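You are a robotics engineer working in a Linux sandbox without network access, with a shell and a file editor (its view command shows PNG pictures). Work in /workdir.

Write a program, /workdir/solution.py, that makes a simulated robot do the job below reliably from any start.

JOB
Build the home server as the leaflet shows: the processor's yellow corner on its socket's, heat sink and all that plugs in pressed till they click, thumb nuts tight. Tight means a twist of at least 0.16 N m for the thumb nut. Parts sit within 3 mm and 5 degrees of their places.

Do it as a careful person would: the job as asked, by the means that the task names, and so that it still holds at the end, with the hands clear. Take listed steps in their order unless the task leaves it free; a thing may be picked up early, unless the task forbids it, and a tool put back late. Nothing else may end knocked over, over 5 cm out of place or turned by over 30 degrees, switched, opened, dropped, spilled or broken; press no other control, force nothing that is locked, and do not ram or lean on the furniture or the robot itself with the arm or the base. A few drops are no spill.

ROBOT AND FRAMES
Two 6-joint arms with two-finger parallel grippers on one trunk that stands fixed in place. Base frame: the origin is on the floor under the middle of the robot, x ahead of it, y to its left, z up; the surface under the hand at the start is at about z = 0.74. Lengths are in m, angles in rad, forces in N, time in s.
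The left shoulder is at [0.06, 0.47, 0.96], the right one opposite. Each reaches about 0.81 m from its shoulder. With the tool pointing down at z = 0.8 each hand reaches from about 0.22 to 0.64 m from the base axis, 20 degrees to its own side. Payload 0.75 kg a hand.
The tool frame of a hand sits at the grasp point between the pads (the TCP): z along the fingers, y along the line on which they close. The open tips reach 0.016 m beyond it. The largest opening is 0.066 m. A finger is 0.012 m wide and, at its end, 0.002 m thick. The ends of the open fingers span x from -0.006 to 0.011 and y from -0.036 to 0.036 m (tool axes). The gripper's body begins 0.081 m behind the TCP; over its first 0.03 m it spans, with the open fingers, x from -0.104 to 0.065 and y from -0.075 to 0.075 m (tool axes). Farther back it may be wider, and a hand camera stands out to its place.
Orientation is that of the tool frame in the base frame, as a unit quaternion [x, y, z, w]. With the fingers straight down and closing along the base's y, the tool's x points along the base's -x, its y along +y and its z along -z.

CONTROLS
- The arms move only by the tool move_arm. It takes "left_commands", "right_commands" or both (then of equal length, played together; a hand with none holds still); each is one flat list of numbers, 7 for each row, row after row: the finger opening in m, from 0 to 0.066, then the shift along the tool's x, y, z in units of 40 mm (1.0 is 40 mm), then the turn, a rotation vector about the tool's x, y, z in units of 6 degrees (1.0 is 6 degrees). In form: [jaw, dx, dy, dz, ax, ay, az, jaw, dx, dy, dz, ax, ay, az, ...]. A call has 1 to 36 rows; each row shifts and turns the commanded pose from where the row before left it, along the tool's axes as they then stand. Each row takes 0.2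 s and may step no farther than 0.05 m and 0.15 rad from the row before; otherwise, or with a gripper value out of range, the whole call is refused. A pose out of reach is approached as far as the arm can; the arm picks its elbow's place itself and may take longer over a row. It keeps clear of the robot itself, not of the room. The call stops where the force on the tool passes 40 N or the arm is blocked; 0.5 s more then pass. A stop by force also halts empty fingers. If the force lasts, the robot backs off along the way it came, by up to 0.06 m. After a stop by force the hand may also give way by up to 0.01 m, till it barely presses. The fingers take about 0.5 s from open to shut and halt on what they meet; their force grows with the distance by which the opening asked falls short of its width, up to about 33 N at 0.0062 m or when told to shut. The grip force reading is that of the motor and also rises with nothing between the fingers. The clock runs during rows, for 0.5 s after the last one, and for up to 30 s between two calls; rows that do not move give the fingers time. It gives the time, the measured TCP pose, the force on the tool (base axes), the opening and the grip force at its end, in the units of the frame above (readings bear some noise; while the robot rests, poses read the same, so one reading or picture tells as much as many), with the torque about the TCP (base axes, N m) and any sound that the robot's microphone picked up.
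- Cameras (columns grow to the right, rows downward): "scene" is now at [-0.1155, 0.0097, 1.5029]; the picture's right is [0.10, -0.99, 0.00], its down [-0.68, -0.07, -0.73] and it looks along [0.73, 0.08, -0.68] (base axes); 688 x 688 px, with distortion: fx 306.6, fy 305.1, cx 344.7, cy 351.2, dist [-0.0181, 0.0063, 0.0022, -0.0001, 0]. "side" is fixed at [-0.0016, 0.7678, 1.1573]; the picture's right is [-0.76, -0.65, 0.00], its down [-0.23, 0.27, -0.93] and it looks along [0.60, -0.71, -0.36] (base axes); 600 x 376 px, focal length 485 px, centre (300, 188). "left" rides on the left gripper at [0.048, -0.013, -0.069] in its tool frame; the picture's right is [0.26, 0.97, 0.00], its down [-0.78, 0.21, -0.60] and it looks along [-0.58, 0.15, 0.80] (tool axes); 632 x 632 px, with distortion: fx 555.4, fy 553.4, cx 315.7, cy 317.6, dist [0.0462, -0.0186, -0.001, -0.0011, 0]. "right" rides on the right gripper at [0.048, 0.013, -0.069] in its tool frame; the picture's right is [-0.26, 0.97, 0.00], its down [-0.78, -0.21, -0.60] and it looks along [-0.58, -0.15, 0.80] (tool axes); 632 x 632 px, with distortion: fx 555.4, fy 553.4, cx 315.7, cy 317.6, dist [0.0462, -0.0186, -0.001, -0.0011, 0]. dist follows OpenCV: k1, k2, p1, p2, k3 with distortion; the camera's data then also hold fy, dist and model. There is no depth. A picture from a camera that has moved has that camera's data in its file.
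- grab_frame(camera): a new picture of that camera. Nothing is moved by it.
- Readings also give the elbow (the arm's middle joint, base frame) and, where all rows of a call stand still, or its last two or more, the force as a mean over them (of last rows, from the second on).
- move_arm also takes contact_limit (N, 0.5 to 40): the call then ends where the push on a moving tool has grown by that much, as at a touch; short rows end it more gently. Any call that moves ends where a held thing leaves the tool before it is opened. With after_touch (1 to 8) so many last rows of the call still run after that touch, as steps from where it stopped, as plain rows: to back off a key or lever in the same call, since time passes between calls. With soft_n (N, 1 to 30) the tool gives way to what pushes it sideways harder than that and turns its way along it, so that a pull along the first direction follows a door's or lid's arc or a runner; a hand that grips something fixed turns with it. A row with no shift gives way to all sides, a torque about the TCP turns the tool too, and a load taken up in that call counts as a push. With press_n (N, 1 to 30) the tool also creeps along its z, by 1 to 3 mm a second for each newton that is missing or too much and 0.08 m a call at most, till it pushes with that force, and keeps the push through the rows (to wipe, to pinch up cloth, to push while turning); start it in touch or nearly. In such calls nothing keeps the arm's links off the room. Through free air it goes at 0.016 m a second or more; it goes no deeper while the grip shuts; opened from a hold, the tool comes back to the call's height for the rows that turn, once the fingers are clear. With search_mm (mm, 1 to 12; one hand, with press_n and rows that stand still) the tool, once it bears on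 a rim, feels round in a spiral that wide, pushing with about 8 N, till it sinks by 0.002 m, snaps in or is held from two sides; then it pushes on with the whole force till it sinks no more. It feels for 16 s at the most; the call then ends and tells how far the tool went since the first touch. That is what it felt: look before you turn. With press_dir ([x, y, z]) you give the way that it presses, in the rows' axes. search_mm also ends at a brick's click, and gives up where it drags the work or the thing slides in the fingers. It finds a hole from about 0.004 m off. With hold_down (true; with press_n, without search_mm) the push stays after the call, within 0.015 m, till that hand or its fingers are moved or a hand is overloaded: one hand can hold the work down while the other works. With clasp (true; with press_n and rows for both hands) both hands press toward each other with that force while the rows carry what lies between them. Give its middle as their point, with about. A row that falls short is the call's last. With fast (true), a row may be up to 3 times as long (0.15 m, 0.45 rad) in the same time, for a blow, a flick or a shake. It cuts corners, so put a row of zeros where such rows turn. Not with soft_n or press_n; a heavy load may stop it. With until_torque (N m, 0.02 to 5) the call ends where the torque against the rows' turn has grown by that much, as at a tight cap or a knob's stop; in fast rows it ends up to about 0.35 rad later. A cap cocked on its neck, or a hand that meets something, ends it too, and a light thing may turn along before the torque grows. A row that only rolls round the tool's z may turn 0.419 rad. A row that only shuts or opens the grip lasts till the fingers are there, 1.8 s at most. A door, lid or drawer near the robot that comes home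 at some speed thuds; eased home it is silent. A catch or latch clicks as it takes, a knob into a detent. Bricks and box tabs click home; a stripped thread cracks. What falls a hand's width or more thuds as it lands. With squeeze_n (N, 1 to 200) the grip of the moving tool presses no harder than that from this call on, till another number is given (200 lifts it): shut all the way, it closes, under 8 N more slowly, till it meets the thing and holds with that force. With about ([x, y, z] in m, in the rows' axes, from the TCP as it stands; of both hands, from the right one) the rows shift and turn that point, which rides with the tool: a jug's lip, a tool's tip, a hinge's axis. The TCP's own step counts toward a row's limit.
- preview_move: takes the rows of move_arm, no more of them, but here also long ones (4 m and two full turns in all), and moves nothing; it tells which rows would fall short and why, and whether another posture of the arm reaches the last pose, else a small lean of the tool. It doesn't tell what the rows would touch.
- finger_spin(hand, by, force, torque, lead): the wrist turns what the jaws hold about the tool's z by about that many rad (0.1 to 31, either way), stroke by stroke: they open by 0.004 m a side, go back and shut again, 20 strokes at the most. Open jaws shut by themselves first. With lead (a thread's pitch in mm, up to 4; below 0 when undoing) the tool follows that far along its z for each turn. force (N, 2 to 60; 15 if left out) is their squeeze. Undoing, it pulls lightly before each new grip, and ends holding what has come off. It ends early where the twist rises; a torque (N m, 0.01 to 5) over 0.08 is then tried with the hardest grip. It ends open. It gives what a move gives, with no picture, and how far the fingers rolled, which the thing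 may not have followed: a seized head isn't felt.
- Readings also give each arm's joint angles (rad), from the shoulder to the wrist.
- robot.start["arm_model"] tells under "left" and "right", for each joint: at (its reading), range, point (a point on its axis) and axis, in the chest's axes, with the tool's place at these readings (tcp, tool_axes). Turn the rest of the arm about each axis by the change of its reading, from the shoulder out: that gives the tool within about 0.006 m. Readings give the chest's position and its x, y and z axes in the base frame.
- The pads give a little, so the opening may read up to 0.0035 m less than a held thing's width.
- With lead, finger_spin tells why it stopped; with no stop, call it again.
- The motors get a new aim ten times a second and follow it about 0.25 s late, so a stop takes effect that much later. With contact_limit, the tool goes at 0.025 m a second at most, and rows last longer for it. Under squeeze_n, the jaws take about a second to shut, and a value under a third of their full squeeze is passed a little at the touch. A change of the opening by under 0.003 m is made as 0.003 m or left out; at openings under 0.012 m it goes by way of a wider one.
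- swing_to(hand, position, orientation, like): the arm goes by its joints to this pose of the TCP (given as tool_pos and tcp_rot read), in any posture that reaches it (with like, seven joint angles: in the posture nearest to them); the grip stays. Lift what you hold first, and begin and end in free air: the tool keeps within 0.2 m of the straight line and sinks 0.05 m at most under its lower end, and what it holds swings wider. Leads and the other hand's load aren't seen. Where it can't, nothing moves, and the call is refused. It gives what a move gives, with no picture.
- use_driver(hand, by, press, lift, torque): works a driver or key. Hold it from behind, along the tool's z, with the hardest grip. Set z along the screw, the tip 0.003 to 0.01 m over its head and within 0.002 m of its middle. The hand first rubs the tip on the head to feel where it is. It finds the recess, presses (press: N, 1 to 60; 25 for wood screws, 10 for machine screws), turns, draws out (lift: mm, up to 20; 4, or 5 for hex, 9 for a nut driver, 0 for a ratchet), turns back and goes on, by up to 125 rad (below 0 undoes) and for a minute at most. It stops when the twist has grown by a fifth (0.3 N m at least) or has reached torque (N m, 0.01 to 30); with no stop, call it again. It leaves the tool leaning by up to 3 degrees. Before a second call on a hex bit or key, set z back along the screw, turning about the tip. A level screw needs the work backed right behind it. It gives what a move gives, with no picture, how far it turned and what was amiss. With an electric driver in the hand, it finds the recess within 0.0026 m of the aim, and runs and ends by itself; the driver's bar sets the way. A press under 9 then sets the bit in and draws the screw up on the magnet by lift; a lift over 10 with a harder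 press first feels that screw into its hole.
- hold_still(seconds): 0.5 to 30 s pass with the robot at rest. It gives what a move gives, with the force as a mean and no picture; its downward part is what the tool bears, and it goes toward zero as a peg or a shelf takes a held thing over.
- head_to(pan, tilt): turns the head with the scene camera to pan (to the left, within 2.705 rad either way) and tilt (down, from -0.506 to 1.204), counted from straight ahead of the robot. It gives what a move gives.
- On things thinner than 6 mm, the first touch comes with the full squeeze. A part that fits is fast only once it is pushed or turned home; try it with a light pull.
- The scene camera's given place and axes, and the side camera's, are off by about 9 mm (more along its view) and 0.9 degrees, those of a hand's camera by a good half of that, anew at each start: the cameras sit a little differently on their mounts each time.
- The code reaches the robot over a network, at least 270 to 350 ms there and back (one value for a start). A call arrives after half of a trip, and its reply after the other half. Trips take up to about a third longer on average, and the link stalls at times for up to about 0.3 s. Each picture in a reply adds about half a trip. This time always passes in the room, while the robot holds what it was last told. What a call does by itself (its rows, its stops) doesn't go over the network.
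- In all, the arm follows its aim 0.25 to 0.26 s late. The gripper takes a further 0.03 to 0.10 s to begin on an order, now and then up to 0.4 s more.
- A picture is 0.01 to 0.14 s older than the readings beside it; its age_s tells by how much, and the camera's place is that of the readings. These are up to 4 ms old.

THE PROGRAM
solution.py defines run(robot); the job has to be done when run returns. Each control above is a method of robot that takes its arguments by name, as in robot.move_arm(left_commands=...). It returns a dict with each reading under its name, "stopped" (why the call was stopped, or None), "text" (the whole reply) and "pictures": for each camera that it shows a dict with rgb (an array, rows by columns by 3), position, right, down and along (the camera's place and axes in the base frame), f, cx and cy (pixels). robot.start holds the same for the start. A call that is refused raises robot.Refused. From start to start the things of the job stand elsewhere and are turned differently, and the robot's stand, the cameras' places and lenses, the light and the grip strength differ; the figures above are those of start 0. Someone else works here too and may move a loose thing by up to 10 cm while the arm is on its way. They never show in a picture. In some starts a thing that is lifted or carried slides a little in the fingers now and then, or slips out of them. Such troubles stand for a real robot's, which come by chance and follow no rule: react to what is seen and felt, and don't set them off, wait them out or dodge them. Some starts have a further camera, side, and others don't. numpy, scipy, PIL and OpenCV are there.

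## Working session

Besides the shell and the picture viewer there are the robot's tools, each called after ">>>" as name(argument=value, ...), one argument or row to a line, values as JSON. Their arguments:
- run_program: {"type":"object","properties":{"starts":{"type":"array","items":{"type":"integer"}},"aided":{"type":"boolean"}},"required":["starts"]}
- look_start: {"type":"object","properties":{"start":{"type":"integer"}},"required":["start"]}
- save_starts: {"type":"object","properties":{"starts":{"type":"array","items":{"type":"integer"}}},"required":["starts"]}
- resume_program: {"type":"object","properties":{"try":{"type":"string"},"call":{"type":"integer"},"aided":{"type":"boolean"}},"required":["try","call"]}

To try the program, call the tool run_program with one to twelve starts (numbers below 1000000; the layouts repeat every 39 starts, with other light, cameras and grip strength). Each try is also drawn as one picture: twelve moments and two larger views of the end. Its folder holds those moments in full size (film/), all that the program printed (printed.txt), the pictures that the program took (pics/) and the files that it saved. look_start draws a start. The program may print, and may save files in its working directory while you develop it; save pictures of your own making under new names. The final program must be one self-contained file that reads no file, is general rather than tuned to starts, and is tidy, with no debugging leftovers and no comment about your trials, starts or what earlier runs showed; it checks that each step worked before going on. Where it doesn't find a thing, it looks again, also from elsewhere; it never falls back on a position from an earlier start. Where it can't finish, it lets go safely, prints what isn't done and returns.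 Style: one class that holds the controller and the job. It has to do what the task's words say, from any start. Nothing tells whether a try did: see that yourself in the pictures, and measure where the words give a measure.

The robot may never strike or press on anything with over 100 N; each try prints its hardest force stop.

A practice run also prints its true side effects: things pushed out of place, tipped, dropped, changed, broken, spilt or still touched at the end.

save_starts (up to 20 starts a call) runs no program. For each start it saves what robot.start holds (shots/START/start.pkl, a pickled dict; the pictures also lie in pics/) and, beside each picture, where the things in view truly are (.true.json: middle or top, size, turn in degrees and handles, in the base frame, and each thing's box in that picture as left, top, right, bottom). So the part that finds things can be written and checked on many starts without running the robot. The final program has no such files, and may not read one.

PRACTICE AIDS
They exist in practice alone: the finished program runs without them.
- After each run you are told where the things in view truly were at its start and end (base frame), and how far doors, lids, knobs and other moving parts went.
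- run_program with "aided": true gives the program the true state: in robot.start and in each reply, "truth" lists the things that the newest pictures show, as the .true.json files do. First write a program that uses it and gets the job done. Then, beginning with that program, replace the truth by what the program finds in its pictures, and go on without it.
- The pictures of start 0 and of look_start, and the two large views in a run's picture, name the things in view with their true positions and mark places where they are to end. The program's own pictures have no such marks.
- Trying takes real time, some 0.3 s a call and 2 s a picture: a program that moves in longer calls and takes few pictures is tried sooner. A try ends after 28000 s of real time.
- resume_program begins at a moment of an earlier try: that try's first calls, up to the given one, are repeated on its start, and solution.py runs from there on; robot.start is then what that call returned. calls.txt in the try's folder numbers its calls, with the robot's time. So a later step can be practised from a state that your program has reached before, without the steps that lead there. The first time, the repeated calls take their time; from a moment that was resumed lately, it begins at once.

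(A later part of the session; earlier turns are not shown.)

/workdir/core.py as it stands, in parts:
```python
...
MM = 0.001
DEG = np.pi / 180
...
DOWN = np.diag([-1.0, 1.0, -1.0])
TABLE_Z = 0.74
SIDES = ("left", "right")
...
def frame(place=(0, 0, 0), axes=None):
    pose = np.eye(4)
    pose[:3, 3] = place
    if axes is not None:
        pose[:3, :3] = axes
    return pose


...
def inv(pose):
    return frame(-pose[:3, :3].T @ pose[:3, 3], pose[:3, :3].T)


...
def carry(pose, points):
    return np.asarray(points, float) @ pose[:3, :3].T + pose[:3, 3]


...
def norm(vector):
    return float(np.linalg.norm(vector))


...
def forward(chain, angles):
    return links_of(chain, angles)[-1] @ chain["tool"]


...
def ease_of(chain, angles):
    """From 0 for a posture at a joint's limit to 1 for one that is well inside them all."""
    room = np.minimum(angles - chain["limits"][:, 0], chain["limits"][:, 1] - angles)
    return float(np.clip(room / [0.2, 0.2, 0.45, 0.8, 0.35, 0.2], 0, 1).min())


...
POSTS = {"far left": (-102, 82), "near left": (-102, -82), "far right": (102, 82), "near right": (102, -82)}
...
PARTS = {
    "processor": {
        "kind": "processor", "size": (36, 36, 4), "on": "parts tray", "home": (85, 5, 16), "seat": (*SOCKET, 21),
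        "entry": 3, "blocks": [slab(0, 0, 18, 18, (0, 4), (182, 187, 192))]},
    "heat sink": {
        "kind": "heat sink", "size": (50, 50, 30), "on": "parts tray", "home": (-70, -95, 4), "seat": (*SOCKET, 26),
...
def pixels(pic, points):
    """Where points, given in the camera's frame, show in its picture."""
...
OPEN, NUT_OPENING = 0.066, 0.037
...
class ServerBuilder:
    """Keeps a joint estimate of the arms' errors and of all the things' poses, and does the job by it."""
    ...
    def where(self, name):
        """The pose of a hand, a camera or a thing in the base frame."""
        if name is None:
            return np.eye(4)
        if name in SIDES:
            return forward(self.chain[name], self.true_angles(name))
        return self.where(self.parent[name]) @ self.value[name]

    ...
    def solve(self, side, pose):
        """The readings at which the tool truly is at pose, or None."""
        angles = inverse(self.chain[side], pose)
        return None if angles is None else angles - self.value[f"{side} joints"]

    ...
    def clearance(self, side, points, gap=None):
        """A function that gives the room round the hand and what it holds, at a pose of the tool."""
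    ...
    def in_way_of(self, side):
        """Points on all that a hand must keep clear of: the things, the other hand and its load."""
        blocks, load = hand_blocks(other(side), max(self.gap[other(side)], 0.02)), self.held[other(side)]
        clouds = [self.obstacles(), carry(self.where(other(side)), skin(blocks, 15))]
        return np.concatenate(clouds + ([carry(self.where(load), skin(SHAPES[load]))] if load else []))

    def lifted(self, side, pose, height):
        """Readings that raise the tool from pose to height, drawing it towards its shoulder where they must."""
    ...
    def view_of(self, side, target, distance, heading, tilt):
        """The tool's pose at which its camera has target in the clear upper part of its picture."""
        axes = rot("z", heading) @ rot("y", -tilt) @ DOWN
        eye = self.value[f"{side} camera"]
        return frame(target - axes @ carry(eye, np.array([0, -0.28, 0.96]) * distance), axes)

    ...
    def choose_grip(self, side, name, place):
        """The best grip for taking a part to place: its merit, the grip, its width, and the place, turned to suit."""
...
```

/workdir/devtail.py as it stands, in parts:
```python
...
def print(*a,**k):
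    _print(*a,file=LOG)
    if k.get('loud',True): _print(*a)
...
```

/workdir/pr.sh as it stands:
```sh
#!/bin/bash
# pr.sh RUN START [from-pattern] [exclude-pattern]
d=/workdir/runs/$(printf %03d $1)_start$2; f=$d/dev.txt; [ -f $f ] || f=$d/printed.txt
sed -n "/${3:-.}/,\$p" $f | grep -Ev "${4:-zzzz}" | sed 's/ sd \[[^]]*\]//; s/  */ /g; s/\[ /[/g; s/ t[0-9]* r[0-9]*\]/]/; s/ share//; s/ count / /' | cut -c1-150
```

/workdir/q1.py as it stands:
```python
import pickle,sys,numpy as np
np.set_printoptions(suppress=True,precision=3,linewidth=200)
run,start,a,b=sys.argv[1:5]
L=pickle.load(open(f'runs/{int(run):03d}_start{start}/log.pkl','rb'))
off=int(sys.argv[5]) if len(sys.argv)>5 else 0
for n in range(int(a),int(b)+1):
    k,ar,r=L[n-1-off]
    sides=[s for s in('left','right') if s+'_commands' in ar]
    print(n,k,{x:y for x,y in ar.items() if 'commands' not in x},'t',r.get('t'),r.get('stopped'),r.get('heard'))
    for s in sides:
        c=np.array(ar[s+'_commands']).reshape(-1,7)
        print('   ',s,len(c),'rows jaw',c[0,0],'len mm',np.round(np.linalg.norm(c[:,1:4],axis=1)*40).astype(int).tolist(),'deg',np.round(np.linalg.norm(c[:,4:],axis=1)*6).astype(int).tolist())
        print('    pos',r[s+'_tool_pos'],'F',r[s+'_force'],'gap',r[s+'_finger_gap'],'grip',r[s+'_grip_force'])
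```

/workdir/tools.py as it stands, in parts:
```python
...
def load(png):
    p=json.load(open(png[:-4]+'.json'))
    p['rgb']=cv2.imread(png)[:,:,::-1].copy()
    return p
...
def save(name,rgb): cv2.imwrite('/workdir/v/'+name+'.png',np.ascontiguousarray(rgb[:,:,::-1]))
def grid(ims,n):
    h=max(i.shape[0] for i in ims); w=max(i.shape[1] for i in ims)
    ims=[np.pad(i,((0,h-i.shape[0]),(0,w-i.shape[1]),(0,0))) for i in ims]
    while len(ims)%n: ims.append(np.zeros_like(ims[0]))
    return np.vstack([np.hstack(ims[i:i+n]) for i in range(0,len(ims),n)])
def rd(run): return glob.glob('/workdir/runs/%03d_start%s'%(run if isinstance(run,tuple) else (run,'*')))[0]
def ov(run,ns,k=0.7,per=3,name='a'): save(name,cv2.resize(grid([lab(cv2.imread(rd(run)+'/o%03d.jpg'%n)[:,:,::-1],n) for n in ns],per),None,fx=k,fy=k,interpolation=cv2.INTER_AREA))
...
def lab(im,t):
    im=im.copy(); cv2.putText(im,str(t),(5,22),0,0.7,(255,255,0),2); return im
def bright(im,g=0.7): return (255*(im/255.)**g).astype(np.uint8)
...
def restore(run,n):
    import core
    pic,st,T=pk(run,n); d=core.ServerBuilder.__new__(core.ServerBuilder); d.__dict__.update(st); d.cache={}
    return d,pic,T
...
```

```bash
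cd /workdir && python3 -c "
from tools import *
ov((42,212),[174,175,177,178],0.8,2)
import core
from core import *
out=[]
for n in (122,123,124,125,126,127,128,129):
    d,pic,T=restore((42,177),n)
    cam=inv(d.where(pic['camera']))
    q=carry(cam@d.where('chassis'),np.array([*POSTS['far right'],140])*MM); uv=pixels(pic,q)
    im=cv2.imread(rd((42,177))+'/o%03d.jpg'%n)[:,:,::-1]
    r=int(0.03*555/q[2]); x,y=int(uv[0]),int(uv[1])
    c=bright(pic['rgb'],0.6)[max(y-r,0):y+r,max(x-r,0):x+r]
    k=360/(2*r); c=cv2.resize(c,None,fx=k,fy=k,interpolation=cv2.INTER_CUBIC)
    cv2.drawMarker(c,(int((uv[0]-(x-r)+.5)*k),int((uv[1]-(y-r)+.5)*k)),(255,0,0),0,8)
    out.append(lab(c,n))
save('b',grid(out,4))
"; ./pr.sh 42 177 "MARK install far right spacer" "haul" | grep chassis | head -20
```

```text
[585] pic 121 left chassis 0.87 90 move [0.6 0.2 0.2 0.0 -0.0 -0.0]
[587] pic 122 left chassis 0.85 56 move [0.2 -0.4 -0.1 -0.0 0.0 -0.0]
[591] pic 123 left chassis 0.84 63 move [-0.5 0.1 -0.3 -0.0 0.0 0.0]
[601] pic 124 left chassis 0.82 60 move [0.0 0.1 0.1 0.0 0.0 -0.0]
[604] pic 125 left chassis 0.90 70 move [-0.2 0.1 -0.1 -0.0 0.0 0.0]
[611] pic 126 left chassis 0.87 72 move [0.1 -0.2 -0.1 -0.0 0.0 -0.0]
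[616] pic 127 left chassis 0.90 73 move [0.0 -0.0 -0.1 0.0 0.0 -0.0]
[625] pic 128 left chassis 0.88 69 move [0.0 0.1 0.0 0.0 0.0 -0.0]
[628] pic 129 left chassis 0.89 68 move [0.0 0.2 0.0 0.0 -0.0 0.0]
[642] pic 130 scene chassis 0.71 515 move [0.2 0.6 -0.3 -0.0 0.0 0.1]
[644] pic 131 left chassis 0.71 348 move [0.4 -0.1 0.5 0.0 -0.0 -0.2]
[648] pic 132 left chassis 0.87 128 move [-0.3 0.0 -0.4 -0.0 0.0 0.0]
[650] pic 133 left chassis 0.88 64 move [-0.2 0.2 -0.1 -0.0 0.0 0.0]
[656] pic 134 left chassis 0.88 78 move [0.1 -0.1 0.1 0.0 -0.0 0.0]
[664] pic 135 left chassis 0.84 72 move [-0.1 0.1 0.1 0.0 -0.0 0.0]
[671] pic 136 left chassis 0.89 81 move [0.1 -0.2 -0.1 -0.0 0.0 0.0]
[680] pic 137 left chassis 0.89 78 move [0.1 -0.2 -0.1 -0.0 0.0 0.0]
[687] pic 138 left chassis 0.90 61 move [0.1 0.1 0.1 0.0 -0.0 0.0]
[697] pic 139 left chassis 0.87 58 move [0.1 0.0 0.0 0.0 -0.0 -0.0]
[702] pic 140 left chassis 0.89 57 move [-0.0 0.1 0.0 0.0 -0.0 0.0]
```

View /workdir/v/a.png

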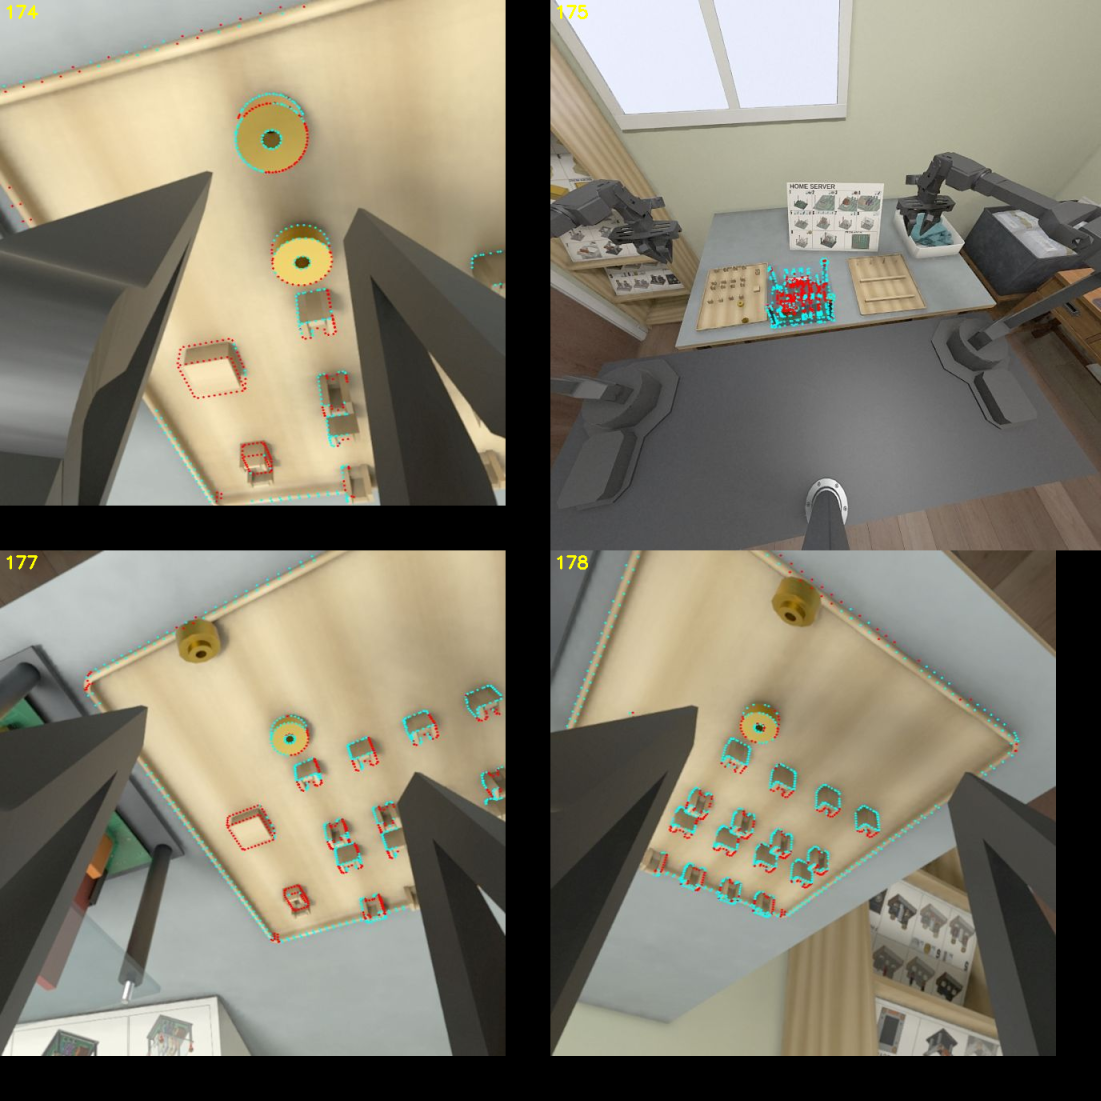

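View /workdir/v/b.png

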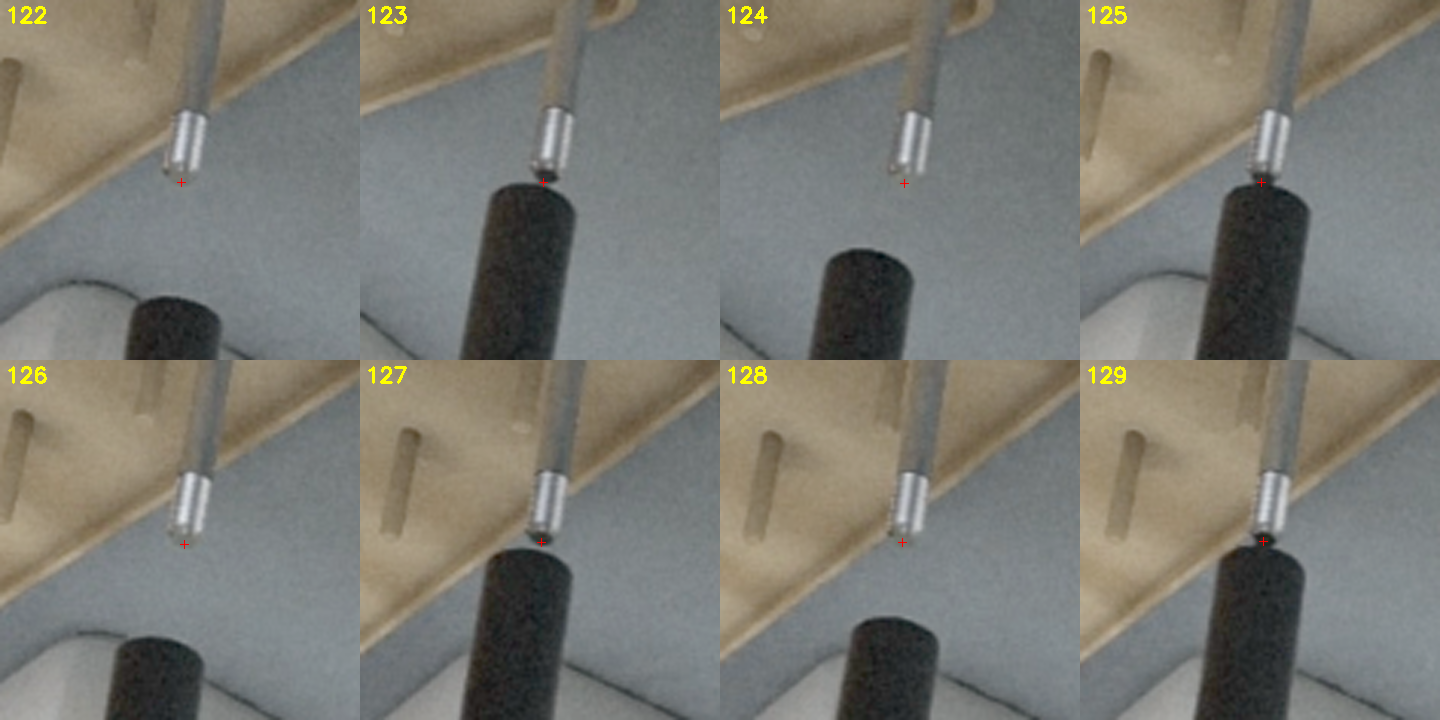

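```bash
cd /workdir && cat > t53.py <<'EOF'
from tools import *
import core,sys
from core import *
d,pic,T=restore((42,177),122)
side='left'; name='far right spacer tube'
target=carry(d.where("chassis"), np.array([*PARTS[name]["seat"][:2], 125]) * MM); print(target, d.where('chassis')[:3,3])
room=d.clearance(side,d.in_way_of(side),OPEN)
for dist in (0.3,0.36,0.43):
  print('dist',dist)
  for lean in range(-10,61,10):
    row=''
    for h in range(-150,46,15):
        pose=d.view_of(side,target,dist,h*DEG,lean*DEG); q=d.solve(side,pose)
        row+=' %4s'%('.' if q is None else 'e' if ease_of(d.chain[side],q)<=0.15 else 'r' if room(pose)<0.03 else h)
    print('%3d'%lean,row)
for n in (121,122,123,124,125):
    d,pic,T=restore((42,177),n); c=d.where('left camera')[:3,3]; v=target-c; print(n,'heading %.0f'%(np.arctan2(v[1],v[0])/DEG),'from vertical %.0f'%(np.arccos(-v[2]/norm(v))/DEG),'dist %.2f'%norm(v))
EOF
python3 t53.py
cat > q12.py <<'EOF'
import re,glob,sys,numpy as np
for f in sorted(sum((glob.glob(a+'/dev.txt') for a in sys.argv[1:]),[])):
    cur=None; out={}
    for l in open(f):
        m=re.search(r'MARK (\w+) ?(.*)',l)
        if m: cur=m.group(2) if m.group(1)=='install' and 'tube' in m.group(2) else (cur if m.group(1) in('shove','regroup') else None)
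        m=re.search(r'bear \[0. 0. 0.\] F \[.*?\] \[(.*?)\]',l)
        if m and cur: v=[float(x) for x in m.group(1).split()]; out.setdefault(cur,[]).append(v)
    print(f[5:-8],' | '.join('%s %d'%(''.join(w[0] for w in k.split()[:2]),len(v)) for k,v in out.items()))
EOF
python3 q12.py runs/04*
```

```text
[ 0.52567956 -0.15198992  0.86547022] [ 0.44137416 -0.05198628  0.74039077]
dist 0.3
-10     .    .    .    .    .    .    .    .    .    .    .    .    .    .
  0     .    .    .    .    .    .    .    .    .    .    .    .    .    .
 10     .    .    .    .    .    .    .    .    .    .    .    .    .    .
 20     .    .    .    .    .    .    .    .    .    .    .    .    .    .
 30     .    .    .    .    .  -75  -60  -45    .    .    .    .    .    .
 40     .    .    .    .  -90  -75  -60  -45  -30    .    .    .    .    .
 50     .    .    .    .  -90  -75    .    e  -30  -15    .    .    .    .
 60     .    .    .    .  -90  -75    .    .  -30  -15    .    .    .    .
dist 0.36
-10     .    .    .    .    .    .    .    .    .    .    .    .    .    .
  0     .    .    .    .    .    .    .    .    .    .    .    .    .    .
 10     .    .    .    .    .    .    .    .    .    .    .    .    .    .
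 20     .    .    .    .    .    .    .    .    .    .    .    .    .    .
 30     .    .    .    .    .  -75  -60  -45  -30    .    .    .    .    .
 40     .    .    .    .  -90  -75  -60  -45  -30    .    .    .    .    .
 50     .    .    .    .  -90  -75    .    e  -30  -15    .    .    .    .
 60     .    .    . -105  -90  -75    .    .  -30  -15    .    .    .    .
dist 0.43
-10     .    .    .    .    .    .    .    .    .    .    .    .    .    .
  0     .    .    .    .    .    .    .    .    .    .    .    .    .    .
 10     .    .    .    .    .    .    .    .    .    .    .    .    .    .
 20     .    .    .    .    .    .    .    .    .    .    .    .    .    .
 30     .    .    .    .    .  -75  -60  -45  -30    .    .    .    .    .
 40     .    .    .    .  -90  -75  -60  -45  -30    e    .    .    .    .
 50     .    .    .    .  -90  -75    e  -45  -30  -15    .    .    .    .
 60     .    .    . -105  -90  -75    .    e  -30  -15    .    .    .    .
121 heading -57 from vertical 51 dist 0.29
122 heading -59 from vertical 50 dist 0.30
123 heading -42 from vertical 49 dist 0.30
124 heading -42 from vertical 49 dist 0.31
125 heading -59 from vertical 51 dist 0.30
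040_start156 fl 2 | nl 1 | fr 2 | nr 1
040_start157 fl 1 | nl 3 | fr 1 | nr 1
040_start158 fl 1 | nl 2 | fr 3 | nr 1
040_start159 fl 1 | nl 1 | fr 1 | nr 3
040_start160 
040_start161 fl 2 | nl 2 | fr 2 | nr 2
040_start163 fl 1 | nl 1 | fr 1 | nr 2
040_start164 fl 1 | nl 1 | fr 1 | nr 1
040_start165 fl 1 | nl 2 | fr 1 | nr 2
040_start171 fl 1 | nl 1 | fr 2 | nr 1
040_start174 fl 1 | nl 1 | fr 2 | nr 2
040_start183 fl 2 | nl 3 | fr 6 | nr 2
041_start167 fl 1 | nl 2 | fr 1 | nr 2
041_start170 fl 1 | nl 2 | fr 1 | nr 1
041_start172 fl 2 | nl 2 | fr 1 | nr 3
041_start175 fl 1 | nl 1 | fr 1 | nr 1
041_start176 fl 1 | nl 3 | fr 3 | nr 2
041_start177 
041_start178 fl 1 | nl 1 | fr 1 | nr 1
041_start182 fl 1 | nl 1 | fr 1 | nr 1
041_start185 fl 1 | nl 2 | fr 2 | nr 2
041_start186 fl 1 | nl 1 | fr 1 | nr 1
041_start194 fl 1 | nl 3 | fr 1 | nr 1
041_start199 fl 1 | nl 1 | fr 1 | nr 1
042_start177 fl 1 | nl 1 | fr 36
042_start182 fl 1 | nl 2 | fr 1 | nr 1
042_start185 fl 1 | nl 1 | fr 1 | nr 1
042_start205 fl 1 | nl 3 | fr 1 | nr 4
042_start208 fl 1 | nl 1 | fr 2 | nr 1
042_start209 fl 2 | nl 1 | fr 1 | nr 2
042_start212 fl 1 | nl 3 | fr 1 | nr 2
042_start226 fl 1 | nl 1 | fr 4 | nr 1
042_start227 fl 2 | nl 3 | fr 1 | nr 1
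042_start229 fl 1 | nl 2 | fr 1 | nr 1
042_start230 fl 1 | nl 3 | fr 1 | nr 1
042_start232 fl 1 | nl 1 | fr 1 | nr 1
```

```bash
cd /workdir && ./pr.sh 42 212 "MARK install near right spacer" "haul" | sed -n '1,200p' | grep -n "" | sed -n '1,95p' | cut -c1-125 | grep -v "pic [0-9]* .* chassis"
```

```text
1:[616] MARK install near right spacer tube
2:[617] GRIP right near right spacer tube merit 1.47 [-0.8 2.9 108.0] tilt 0
3:[619] pic 133 right cover tray 0.65 42 move [-0.2 -1.1 0.4 -0.0 -0.0 -0.1]
4:[619] pic 133 right near right spacer tube 0.63 45 move [0.1 -0.5 0.3 -0.2 0.0 -0.0]
5:[621] settle 2 [-2.6 0.7 -33.1 -0.1 0.8 0.0] -> [-0.1 -0.8 3.5 -0.6 0.3 -0.1]
6:[623] settle 1 [-1.9 -0.1 -3.5 0.3 0.3 -0.2] -> [1.1 0.1 1.0 0.4 -0.7 -0.1]
9:[629] pic 135 left near right spacer tube 0.63 66 move [-1.7 1.0 -1.0 0.3 0.5 0.0]
10:[629] pic 135 left near right spacer tube 0.69 73 move [-1.6 1.7 -0.9 1.1 0.7 0.0]
11:[629] pic 135 left near right spacer tube 0.57 56 move [-1.1 2.4 10.1 1.7 0.6 0.0]
12:[632] settle 3 [-0.3 2.7 -22.6 -1.8 -0.1 0.2] -> [0.2 0.0 -0.3 -0.4 0.2 0.1]
13:[632] TRAVEL risk 1.16
14:[633] TRAVEL risk 0.25
16:[635] pic 136 left near right spacer tube 0.97 113 move [-0.0 1.0 0.0 0.4 -0.0 -0.0]
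17:[639] settle 4 [0.9 -0.6 -5.0 -0.9 0.4 -0.0] -> [0.5 -0.3 0.2 0.1 0.3 -0.1]
18:[640] bear [0. 0. 0.] F [6.8 11.1 1.4] [0.4 2.4 131.7 0.5 -0.4 0.0] gap 13.4
19:[641] bear [-0. -0. -4.] F [7.1 11.4 3.4] [0.4 2.5 131.7 0.6 -0.4 0.0] gap 13.4
21:[645] pic 137 left near right spacer tube 0.99 105 move [-0.3 -0.1 0.1 -0.0 0.1 0.0]
22:[648] settle 3 [0.5 -1.1 -21.5 -0.6 0.4 0.1] -> [1.0 -0.3 -1.3 0.1 0.2 -0.1]
23:[648] TRAVEL risk 1.13
24:[648] TRAVEL risk 0.86
25:Trouble: the left hand has no clear way
26:[648] REGROUP near right spacer tube
27:[648] MARK regroup
28:[650] TRAVEL risk 0.86
29:Trouble: the left hand has no clear way
30:[650] REGROUP near right spacer tube
31:[650] MARK regroup
32:[652] TRAVEL risk 0.86
33:Trouble: the left hand has no clear way
34:[652] REGROUP near right spacer tube
35:[652] MARK regroup
36:[654] TRAVEL risk 0.86
37:Trouble: the left hand has no clear way
38:[654] REGROUP near right spacer tube
39:[654] MARK regroup
40:[656] TRAVEL risk 0.85
41:Trouble: the left hand has no clear way
42:[656] REGROUP near right spacer tube
43:[656] MARK regroup
44:[658] TRAVEL risk 0.85
51:[663] HUNT 139 chassis False 
52:[663] MARK install near right spacer tube
55:[668] pic 141 left near right spacer tube 0.81 131 move [1.8 0.5 -0.8 0.0 -0.5 0.0]
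56:[668] pic 141 left near right spacer tube 0.82 134 move [2.0 0.1 -1.3 0.6 -0.3 0.0]
57:[668] pic 141 left near right spacer tube 0.89 142 move [2.4 -1.5 -2.6 2.1 0.1 0.0]
58:[669] settle 1 [1.1 8.7 -12.6 -0.9 1.1 0.2] -> [-0.1 0.2 -0.3 -0.4 -0.2 -0.2]
59:[669] TRAVEL risk 1.04
61:[672] pic 142 left near right spacer tube 0.99 109 move [-0.4 2.0 1.9 -2.3 -0.6 -0.0]
62:[677] settle 5 [-3.5 -6.5 -5.7 1.5 -1.2 -0.4] -> [-0.2 0.2 -0.4 -0.2 0.2 0.2]
63:[678] bear [0. 0. 0.] F [6.5 11.2 2.1] [-0.2 0.3 129.3 0.4 0.1 -0.2] gap 13.4
64:[679] bear [-0. -0. -4.] F [4.2 6.1 0.4] [-0.0 -0.8 126.4 0.3 0.1 -0.2] gap 13.4
66:[681] pic 143 left near right spacer tube 0.99 115 move [0.0 0.2 0.2 -0.0 -0.0 -0.0]
68:[686] pic 144 left near right spacer tube 0.80 87 move [-0.2 0.2 0.4 0.1 -0.4 0.0]
69:[686] SITS near right spacer tube True [-0.1 0.2 0.4 0.1 -0.4 0.0]
70:[686] MARK install clear cover
71:[687] GRIP right clear cover merit 1.65 [-2.2 0.0 24.2] tilt 6
72:[689] pic 145 right cover tray 0.82 15 move [0.5 2.9 0.0 0.0 -0.0 0.0]
73:[689] pic 145 right clear cover 0.75 165 move [0.4 0.5 -0.4 -0.2 0.2 0.3]
74:[690] settle 1 [1.2 1.9 -30.0 -0.0 0.2 0.1] -> [0.8 1.4 0.4 -0.2 -0.1 0.5]
75:[695] settle 4 [2.9 -1.0 1.9 0.0 -0.5 -0.2] -> [-1.2 0.3 -0.7 0.4 0.8 0.1]
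82:[700] HUNT 146 chassis False 
85:[702] pic 148 left clear cover 0.51 180 move [-0.6 -0.4 -0.3 -0.2 0.3 -0.0]
86:[702] pic 148 left clear cover 0.48 170 move [-0.1 -0.0 -1.3 0.4 -0.5 -0.2]
87:[702] pic 148 left clear cover 0.48 170 move [-0.1 -0.0 -1.3 0.4 -0.6 -0.2]
90:[704] pic 150 left clear cover 0.50 178 move [-0.1 -0.1 0.1 0.0 0.0 0.0]
91:[704] pic 150 left clear cover 0.51 180 move [-0.1 -0.1 0.2 -0.0 0.1 0.0]
92:[704] pic 150 left clear cover 0.48 168 move [0.5 -0.0 0.5 0.2 -2.0 -0.1]
93:[709] settle 5 [4.1 -0.2 0.7 0.8 -0.4 0.3] -> [0.1 0.7 -0.7 0.1 -0.4 -0.4]
94:[710] bear [0. 0. 0.] F [11.9 20.3 -0.2] [-1.8 0.6 15.2 -0.2 0.6 0.3] gap 13.7
95:[711] bear [-0. -0. -4.] F [8.5 14.4 -0.9] [-1.5 0.8 15.3 -0.0 0.7 0.2] gap 13.7
```

```bash
cd /workdir && ./pr.sh 42 230 "MARK install far right thumb" "haul" | head -24
```

```text
[602] MARK install far right thumb nut
[602] GRIP left far right thumb nut merit 0.31 [0.0 0.0 19.0] tilt 0
[603] GRIP left far right thumb nut merit 0.31 [0.0 0.0 19.0] tilt 0
[605] pic 135 left parts tray 0.73 95 move [0.2 -0.7 -0.2 -0.0 0.0 0.2]
[605] pic 135 left far right thumb nut 0.74 70 move [0.1 0.1 -0.1 -0.0 0.0 0.0]
[606] settle 1 [0.8 -3.2 -28.6 -0.0 -0.0 0.2] -> [-0.1 0.3 -1.7 0.1 -0.5 -0.1]
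Trouble: the left hand cannot reach that far
[606] REGROUP far right thumb nut
[606] MARK regroup
[611] pic 136 scene chassis 0.52 365 move [0.3 -1.1 2.5 -0.0 -0.0 -0.0]
[613] pic 137 left chassis 0.46 246 move [0.2 -0.3 -0.1 -0.0 0.0 -0.1]
[613] pic 137 left chassis 0.46 246 move [0.2 -0.3 -0.1 -0.0 0.0 -0.1]
[613] pic 137 left chassis 0.46 246 move [0.0 -0.0 -0.0 -0.0 0.0 -0.0]
[613] pic 137 left chassis 0.08 34 move [-2.5 2.3 -0.2 -0.0 -0.0 0.8]
[613] pic 137 left chassis 0.09 38 move [9.5 1.1 0.6 0.0 0.0 -2.9]
[613] pic 137 left chassis 0.11 47 move [-14.8 -2.6 -0.3 0.0 0.0 1.6]
[613] HUNT 137 chassis False 
[615] pic 138 left parts tray 0.72 243 move [-0.3 0.8 -0.0 0.0 0.0 0.1]
[615] pic 138 left far right thumb nut 0.79 85 move [0.1 0.1 -0.0 -0.0 -0.0 0.0]
[615] MARK install far right thumb nut
[615] GRIP left far right thumb nut merit 0.82 [0.1 -0.0 20.3] tilt 16
[615] GRIP left far right thumb nut merit 0.82 [0.1 -0.0 20.3] tilt 16
[617] pic 139 left parts tray 0.81 98 move [0.5 0.1 -0.2 -0.0 0.0 -0.1]
[617] pic 139 left far right thumb nut 0.85 82 move [-0.1 -0.0 -0.0 0.0 0.0 -0.0]
```

```bash
cd /workdir && cat > t54.py <<'EOF'
import pickle,numpy as np,core
from core import *
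np.set_printoptions(suppress=True,precision=3,linewidth=200)
st,n,_=pickle.load(open('runs/042_start212/c648.pkl','rb'))
d=ServerBuilder.__new__(ServerBuilder); d.__dict__.update(st); d.cache={}
print(d.where('chassis')[:3,3])
for s in SIDES: print(s,d.where(s)[:3,3],d.where(s)[:3,2],d.where(s)[:3,0],d.angles[s])
side='left'; room=d.clearance(side,d.in_way_of(side)); print(room(d.where(side)))
goal=frame((0.36,0.36,TABLE_Z+0.31),DOWN); end=d.solve(side,goal); start=d.where(side)
for height in (0, *np.arange(min(start[2, 3], goal[2, 3]) + 0.03, TABLE_Z + 0.4, 0.03)):
    up, down = d.lifted(side, start, height), d.lifted(side, goal, height)[::-1]
    route = up + up[-1:] + down[:1] + down + [end]; rs=[]
    for a, b in itertools.pairwise([d.angles[side], *route]):
        count = int(np.abs((b - a) * [1, 1, 1, 0.5, 0.5, 0.25]).max() / 0.025) + 2
        for angles in np.linspace(a, b, count)[1:]:
            pose = forward(d.chain[side], angles + d.value[f"{side} joints"]); rs.append((room(pose),*pose[:3,3]))
    print('%.2f'%height,np.array(min(rs)))
EOF
python3 t54.py; cat > t55.py <<'EOF'
from tools import *
from core import *
np.set_printoptions(suppress=True,precision=3,linewidth=200)
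d,pic,T=restore((42,230),135); side='left'; name='far right thumb nut'
print(d.angles[side],d.chain[side]['limits'].T)
m,grip,w,g=d.choose_grip(side,name,d.where(name)); print(m)
for b in (0,0.01,0.02,0.032,0.06): print(b,d.solve(side,d.where(name)@grip@frame((0,0,-b))))
EOF
python3 t55.py;  python3 q1.py 42 230 604 606
```

```text
[0.365 0.016 0.741]
left [ 0.166 -0.009  1.019] [ 0.402 -0.289 -0.869] [-0.706  0.506 -0.495] [ 1.525  0.233  1.494 -0.492  1.118  1.082]
right [ 0.283 -0.085  0.995] [ 0.01  -0.046 -0.999] [ 0.01  -0.999  0.046] [ 1.075  0.336  1.331 -0.056  1.505 -0.487]
0.03
0.00 [-0.002  0.292  0.1    1.028]
1.05 [-0.003  0.277  0.083  1.048]
1.08 [-0.004  0.27   0.074  1.077]
1.11 [-0.004  0.27   0.074  1.107]
1.14 [0.004 0.262 0.066 1.137]
[0.87  0.269 2.072 0.033 0.828 2.958] [[-2.984 -1.745  0.48  -2.     0.3   -2.984]
 [ 2.984  1.152  3.037  2.     2.129  2.984]]
0.3058728374682899
0 [0.872 0.433 2.085 0.033 0.65  2.96 ]
0.01 [0.872 0.405 2.084 0.033 0.678 2.96 ]
0.02 [0.872 0.378 2.082 0.033 0.708 2.96 ]
0.032 [0.872 0.346 2.078 0.033 0.744 2.961]
0.06 [0.871 0.276 2.063 0.033 0.83  2.961]
604 move_arm {} t 1339.0 None None
    left 33 rows jaw 0.036000000000000004 len mm [10, 10, 10, 10, 10, 10, 10, 10, 10, 10, 10, 10, 10, 10, 10, 9, 9, 9, 9, 9, 9, 9, 9, 9, 9, 9, 0, 15, 15, 0, 0, 0, 0] deg [7, 7, 7, 7, 7, 7, 7, 7, 7, 7, 7, 7, 7, 7, 7, 7, 7, 7, 7, 7, 7, 7, 7, 7, 7, 7, 0, 0, 0, 0, 0, 0, 0]
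    pos [0.281, 0.2011, 0.8252] F [-1.7, 3.0, 1.7] gap 0.0359 grip 0.1
605 grab_frame {'camera': 'left'} t None None None
606 move_arm {} t 1341.6 None None
    left 5 rows jaw 0.036000000000000004 len mm [10, 10, 10, 0, 0] deg [0, 0, 0, 0, 0]
    pos [0.2814, 0.1984, 0.7979] F [-0.2, -0.5, 3.8] gap 0.0359 grip 0.1
```

```bash
cd /workdir && python3 -c "
from tools import *
import core
from core import *
out=[]
for run,n in (((42,177),122),((42,177),123)):
    d,pic,T=restore(run,n)
    cam=inv(d.where(pic['camera']))
    P=np.array([[(x,108,z) for z in range(4,65,10)] for x in (-90,-30,30)])*MM
    uv=pixels(pic,carry(cam@d.where('cover tray'),P.reshape(-1,3)))
    a=np.maximum(uv.min(0)-25,0).astype(int); b=(uv.max(0)+25).astype(int); k=4
    c=cv2.resize(bright(pic['rgb'],0.6)[a[1]:b[1],a[0]:b[0]],None,fx=k,fy=k,interpolation=cv2.INTER_CUBIC)
    for (u,v),p in zip((uv-a+.5)*k,P.reshape(-1,3)):
        cv2.drawMarker(c,(int(u),int(v)),(255,0,0),0,6); cv2.putText(c,'%.0f'%(p[2]*1e3),(int(u)+16,int(v)+4),0,0.4,(255,255,0))
    out.append(c)
save('a',grid(out,2))
"; ./pr.sh 42 177 "Trouble: the far right spacer" "haul" | tail -14 | cut -c1-140; python3 q1.py 42 177 1166 1178 | cut -c1-170
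```

```text
[1153] pic 216 left chassis 0.86 55 move [-0.3 -0.2 -0.4 -0.0 0.0 -0.0]
[1153] pic 216 left far right spacer tube 0.97 108 move [-0.4 0.9 0.4 0.4 0.2 0.0]
[1157] settle 4 [-1.0 -0.1 -18.1 -0.1 0.4 0.3] -> [-0.2 -0.2 -0.4 -0.2 0.3 0.1]
[1158] pic 217 left chassis 0.90 56 move [-0.2 -0.1 -0.2 -0.0 0.0 0.0]
[1158] pic 217 left far right spacer tube 0.97 111 move [-0.1 -0.0 0.3 0.0 0.1 -0.0]
[1161] settle 3 [-0.1 -0.1 -3.7 -0.3 0.3 0.1] -> [0.7 0.0 0.4 -0.2 0.2 -0.3]
[1162] bear [0. 0. 0.] F [13.2 9.2 4. ] [-1.0 1.9 133.4 0.7 0.3 0.3] gap 13.3
[1163] bear [-0. -0. -4.] F [2.4 1.9 0.5] [-0.2 0.0 133.6 0.4 0.2 0.2] gap 13.3
Trouble: the far right spacer tube does not go in
[1170] pic 218 right cover tray 0.74 24 move [0.5 0.3 -0.1 0.0 -0.0 -0.0]
[1173] settle 3 [-4.9 0.8 -29.2 -0.7 2.0 0.3] -> [-1.2 1.6 0.1 -0.1 -0.1 0.1]
[1174] bear [-0. -0. -2.] F [7.7 0.8 19.1] [0.7 2.2 5.0 0.6 0.3 0.2] gap 13.3
Stopped: the far right spacer tube could not be fitted. Not done: far right spacer tube, near right spacer tube, clear cover, far right thum
[1178] end {'move_arm': 1152, 'grab_frame': 251} cpu 231
1166 move_arm {} t 2115.7 None None
    left 2 rows jaw 0.066 len mm [9, 0] deg [1, 0]
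    pos [0.4634, -0.0133, 1.027] F [-5.7, 6.8, -3.9] gap 0.066 grip 0.0
1167 move_arm {} t 2119.4 None None
    left 14 rows jaw 0.066 len mm [36, 36, 36, 36, 36, 36, 36, 36, 36, 36, 36, 7, 0, 0] deg [7, 7, 7, 7, 7, 7, 7, 7, 7, 7, 7, 1, 0, 0]
    pos [0.3705, 0.3593, 1.0633] F [8.4, -3.9, 3.0] gap 0.066 grip 0.1
1168 move_arm {} t 2120.6 None None
    right 2 rows jaw 0.0 len mm [5, 0] deg [1, 0]
    pos [0.5299, -0.1482, 1.0167] F [8.6, 5.6, 3.8] gap 0.0133 grip 33.1
1169 move_arm {} t 2125.9 None None
    right 20 rows jaw 0.0 len mm [22, 22, 22, 22, 22, 22, 22, 0, 24, 15, 15, 15, 15, 15, 15, 15, 0, 0, 0, 0] deg [3, 3, 3, 3, 3, 3, 3, 0, 1, 0, 0, 0, 0, 0, 0, 0, 0, 0, 0,
    pos [0.5648, -0.2953, 0.8883] F [3.6, 0.7, 12.3] gap 0.0133 grip 33.3
1170 grab_frame {'camera': 'right'} t None None None
1171 move_arm {} t 2128.4 None None
    right 5 rows jaw 0.0 len mm [10, 10, 10, 0, 0] deg [1, 1, 1, 0, 0]
    pos [0.5652, -0.2955, 0.8742] F [-4.5, -2.4, 18.2] gap 0.0133 grip 33.2
1172 move_arm {} t 2130.0 None None
    right 4 rows jaw 0.0 len mm [7, 7, 0, 0] deg [1, 1, 0, 0]
    pos [0.5624, -0.2976, 0.859] F [-4.3, -1.5, 18.7] gap 0.0133 grip 32.7
1173 move_arm {} t 2131.4 None None
    right 3 rows jaw 0.0 len mm [11, 0, 0] deg [2, 0, 0]
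    pos [0.5604, -0.2974, 0.8593] F [9.0, 0.6, 14.0] gap 0.0133 grip 33.2
1174 move_arm {} t 2132.9 None None
    right 3 rows jaw 0.0 len mm [9, 0, 0] deg [1, 0, 0]
    pos [0.5602, -0.2971, 0.8585] F [6.4, 1.2, 18.3] gap 0.0133 grip 32.8
1175 move_arm {} t 2134.1 None None
    right 2 rows jaw 0.0 len mm [5, 0] deg [1, 0]
    pos [0.56, -0.2973, 0.8585] F [8.3, 1.7, 17.0] gap 0.0133 grip 32.8
1176 move_arm {} t 2135.3 None None
    right 1 rows jaw 0.0373 len mm [0] deg [0]
    pos [0.5495, -0.2981, 0.8397] F [1.3, -0.4, 3.0] gap 0.0374 grip 0.0
1177 move_arm {} t 2136.9 None None
    right 4 rows jaw 0.0373 len mm [13, 15, 15, 0] deg [2, 0, 0, 0]
    pos [0.5344, -0.3009, 0.8432] F [1.0, 0.2, -6.4] gap 0.0374 grip 0.1
1178 move_arm {} t 2140.1 None None
    right 11 rows jaw 0.0373 len mm [36, 35, 35, 34, 34, 33, 33, 32, 7, 0, 0] deg [3, 3, 3, 3, 3, 3, 3, 3, 1, 0, 0]
    pos [0.3652, -0.3595, 1.0567] F [9.5, 2.8, 2.9] gap 0.0374 grip 0.1
```

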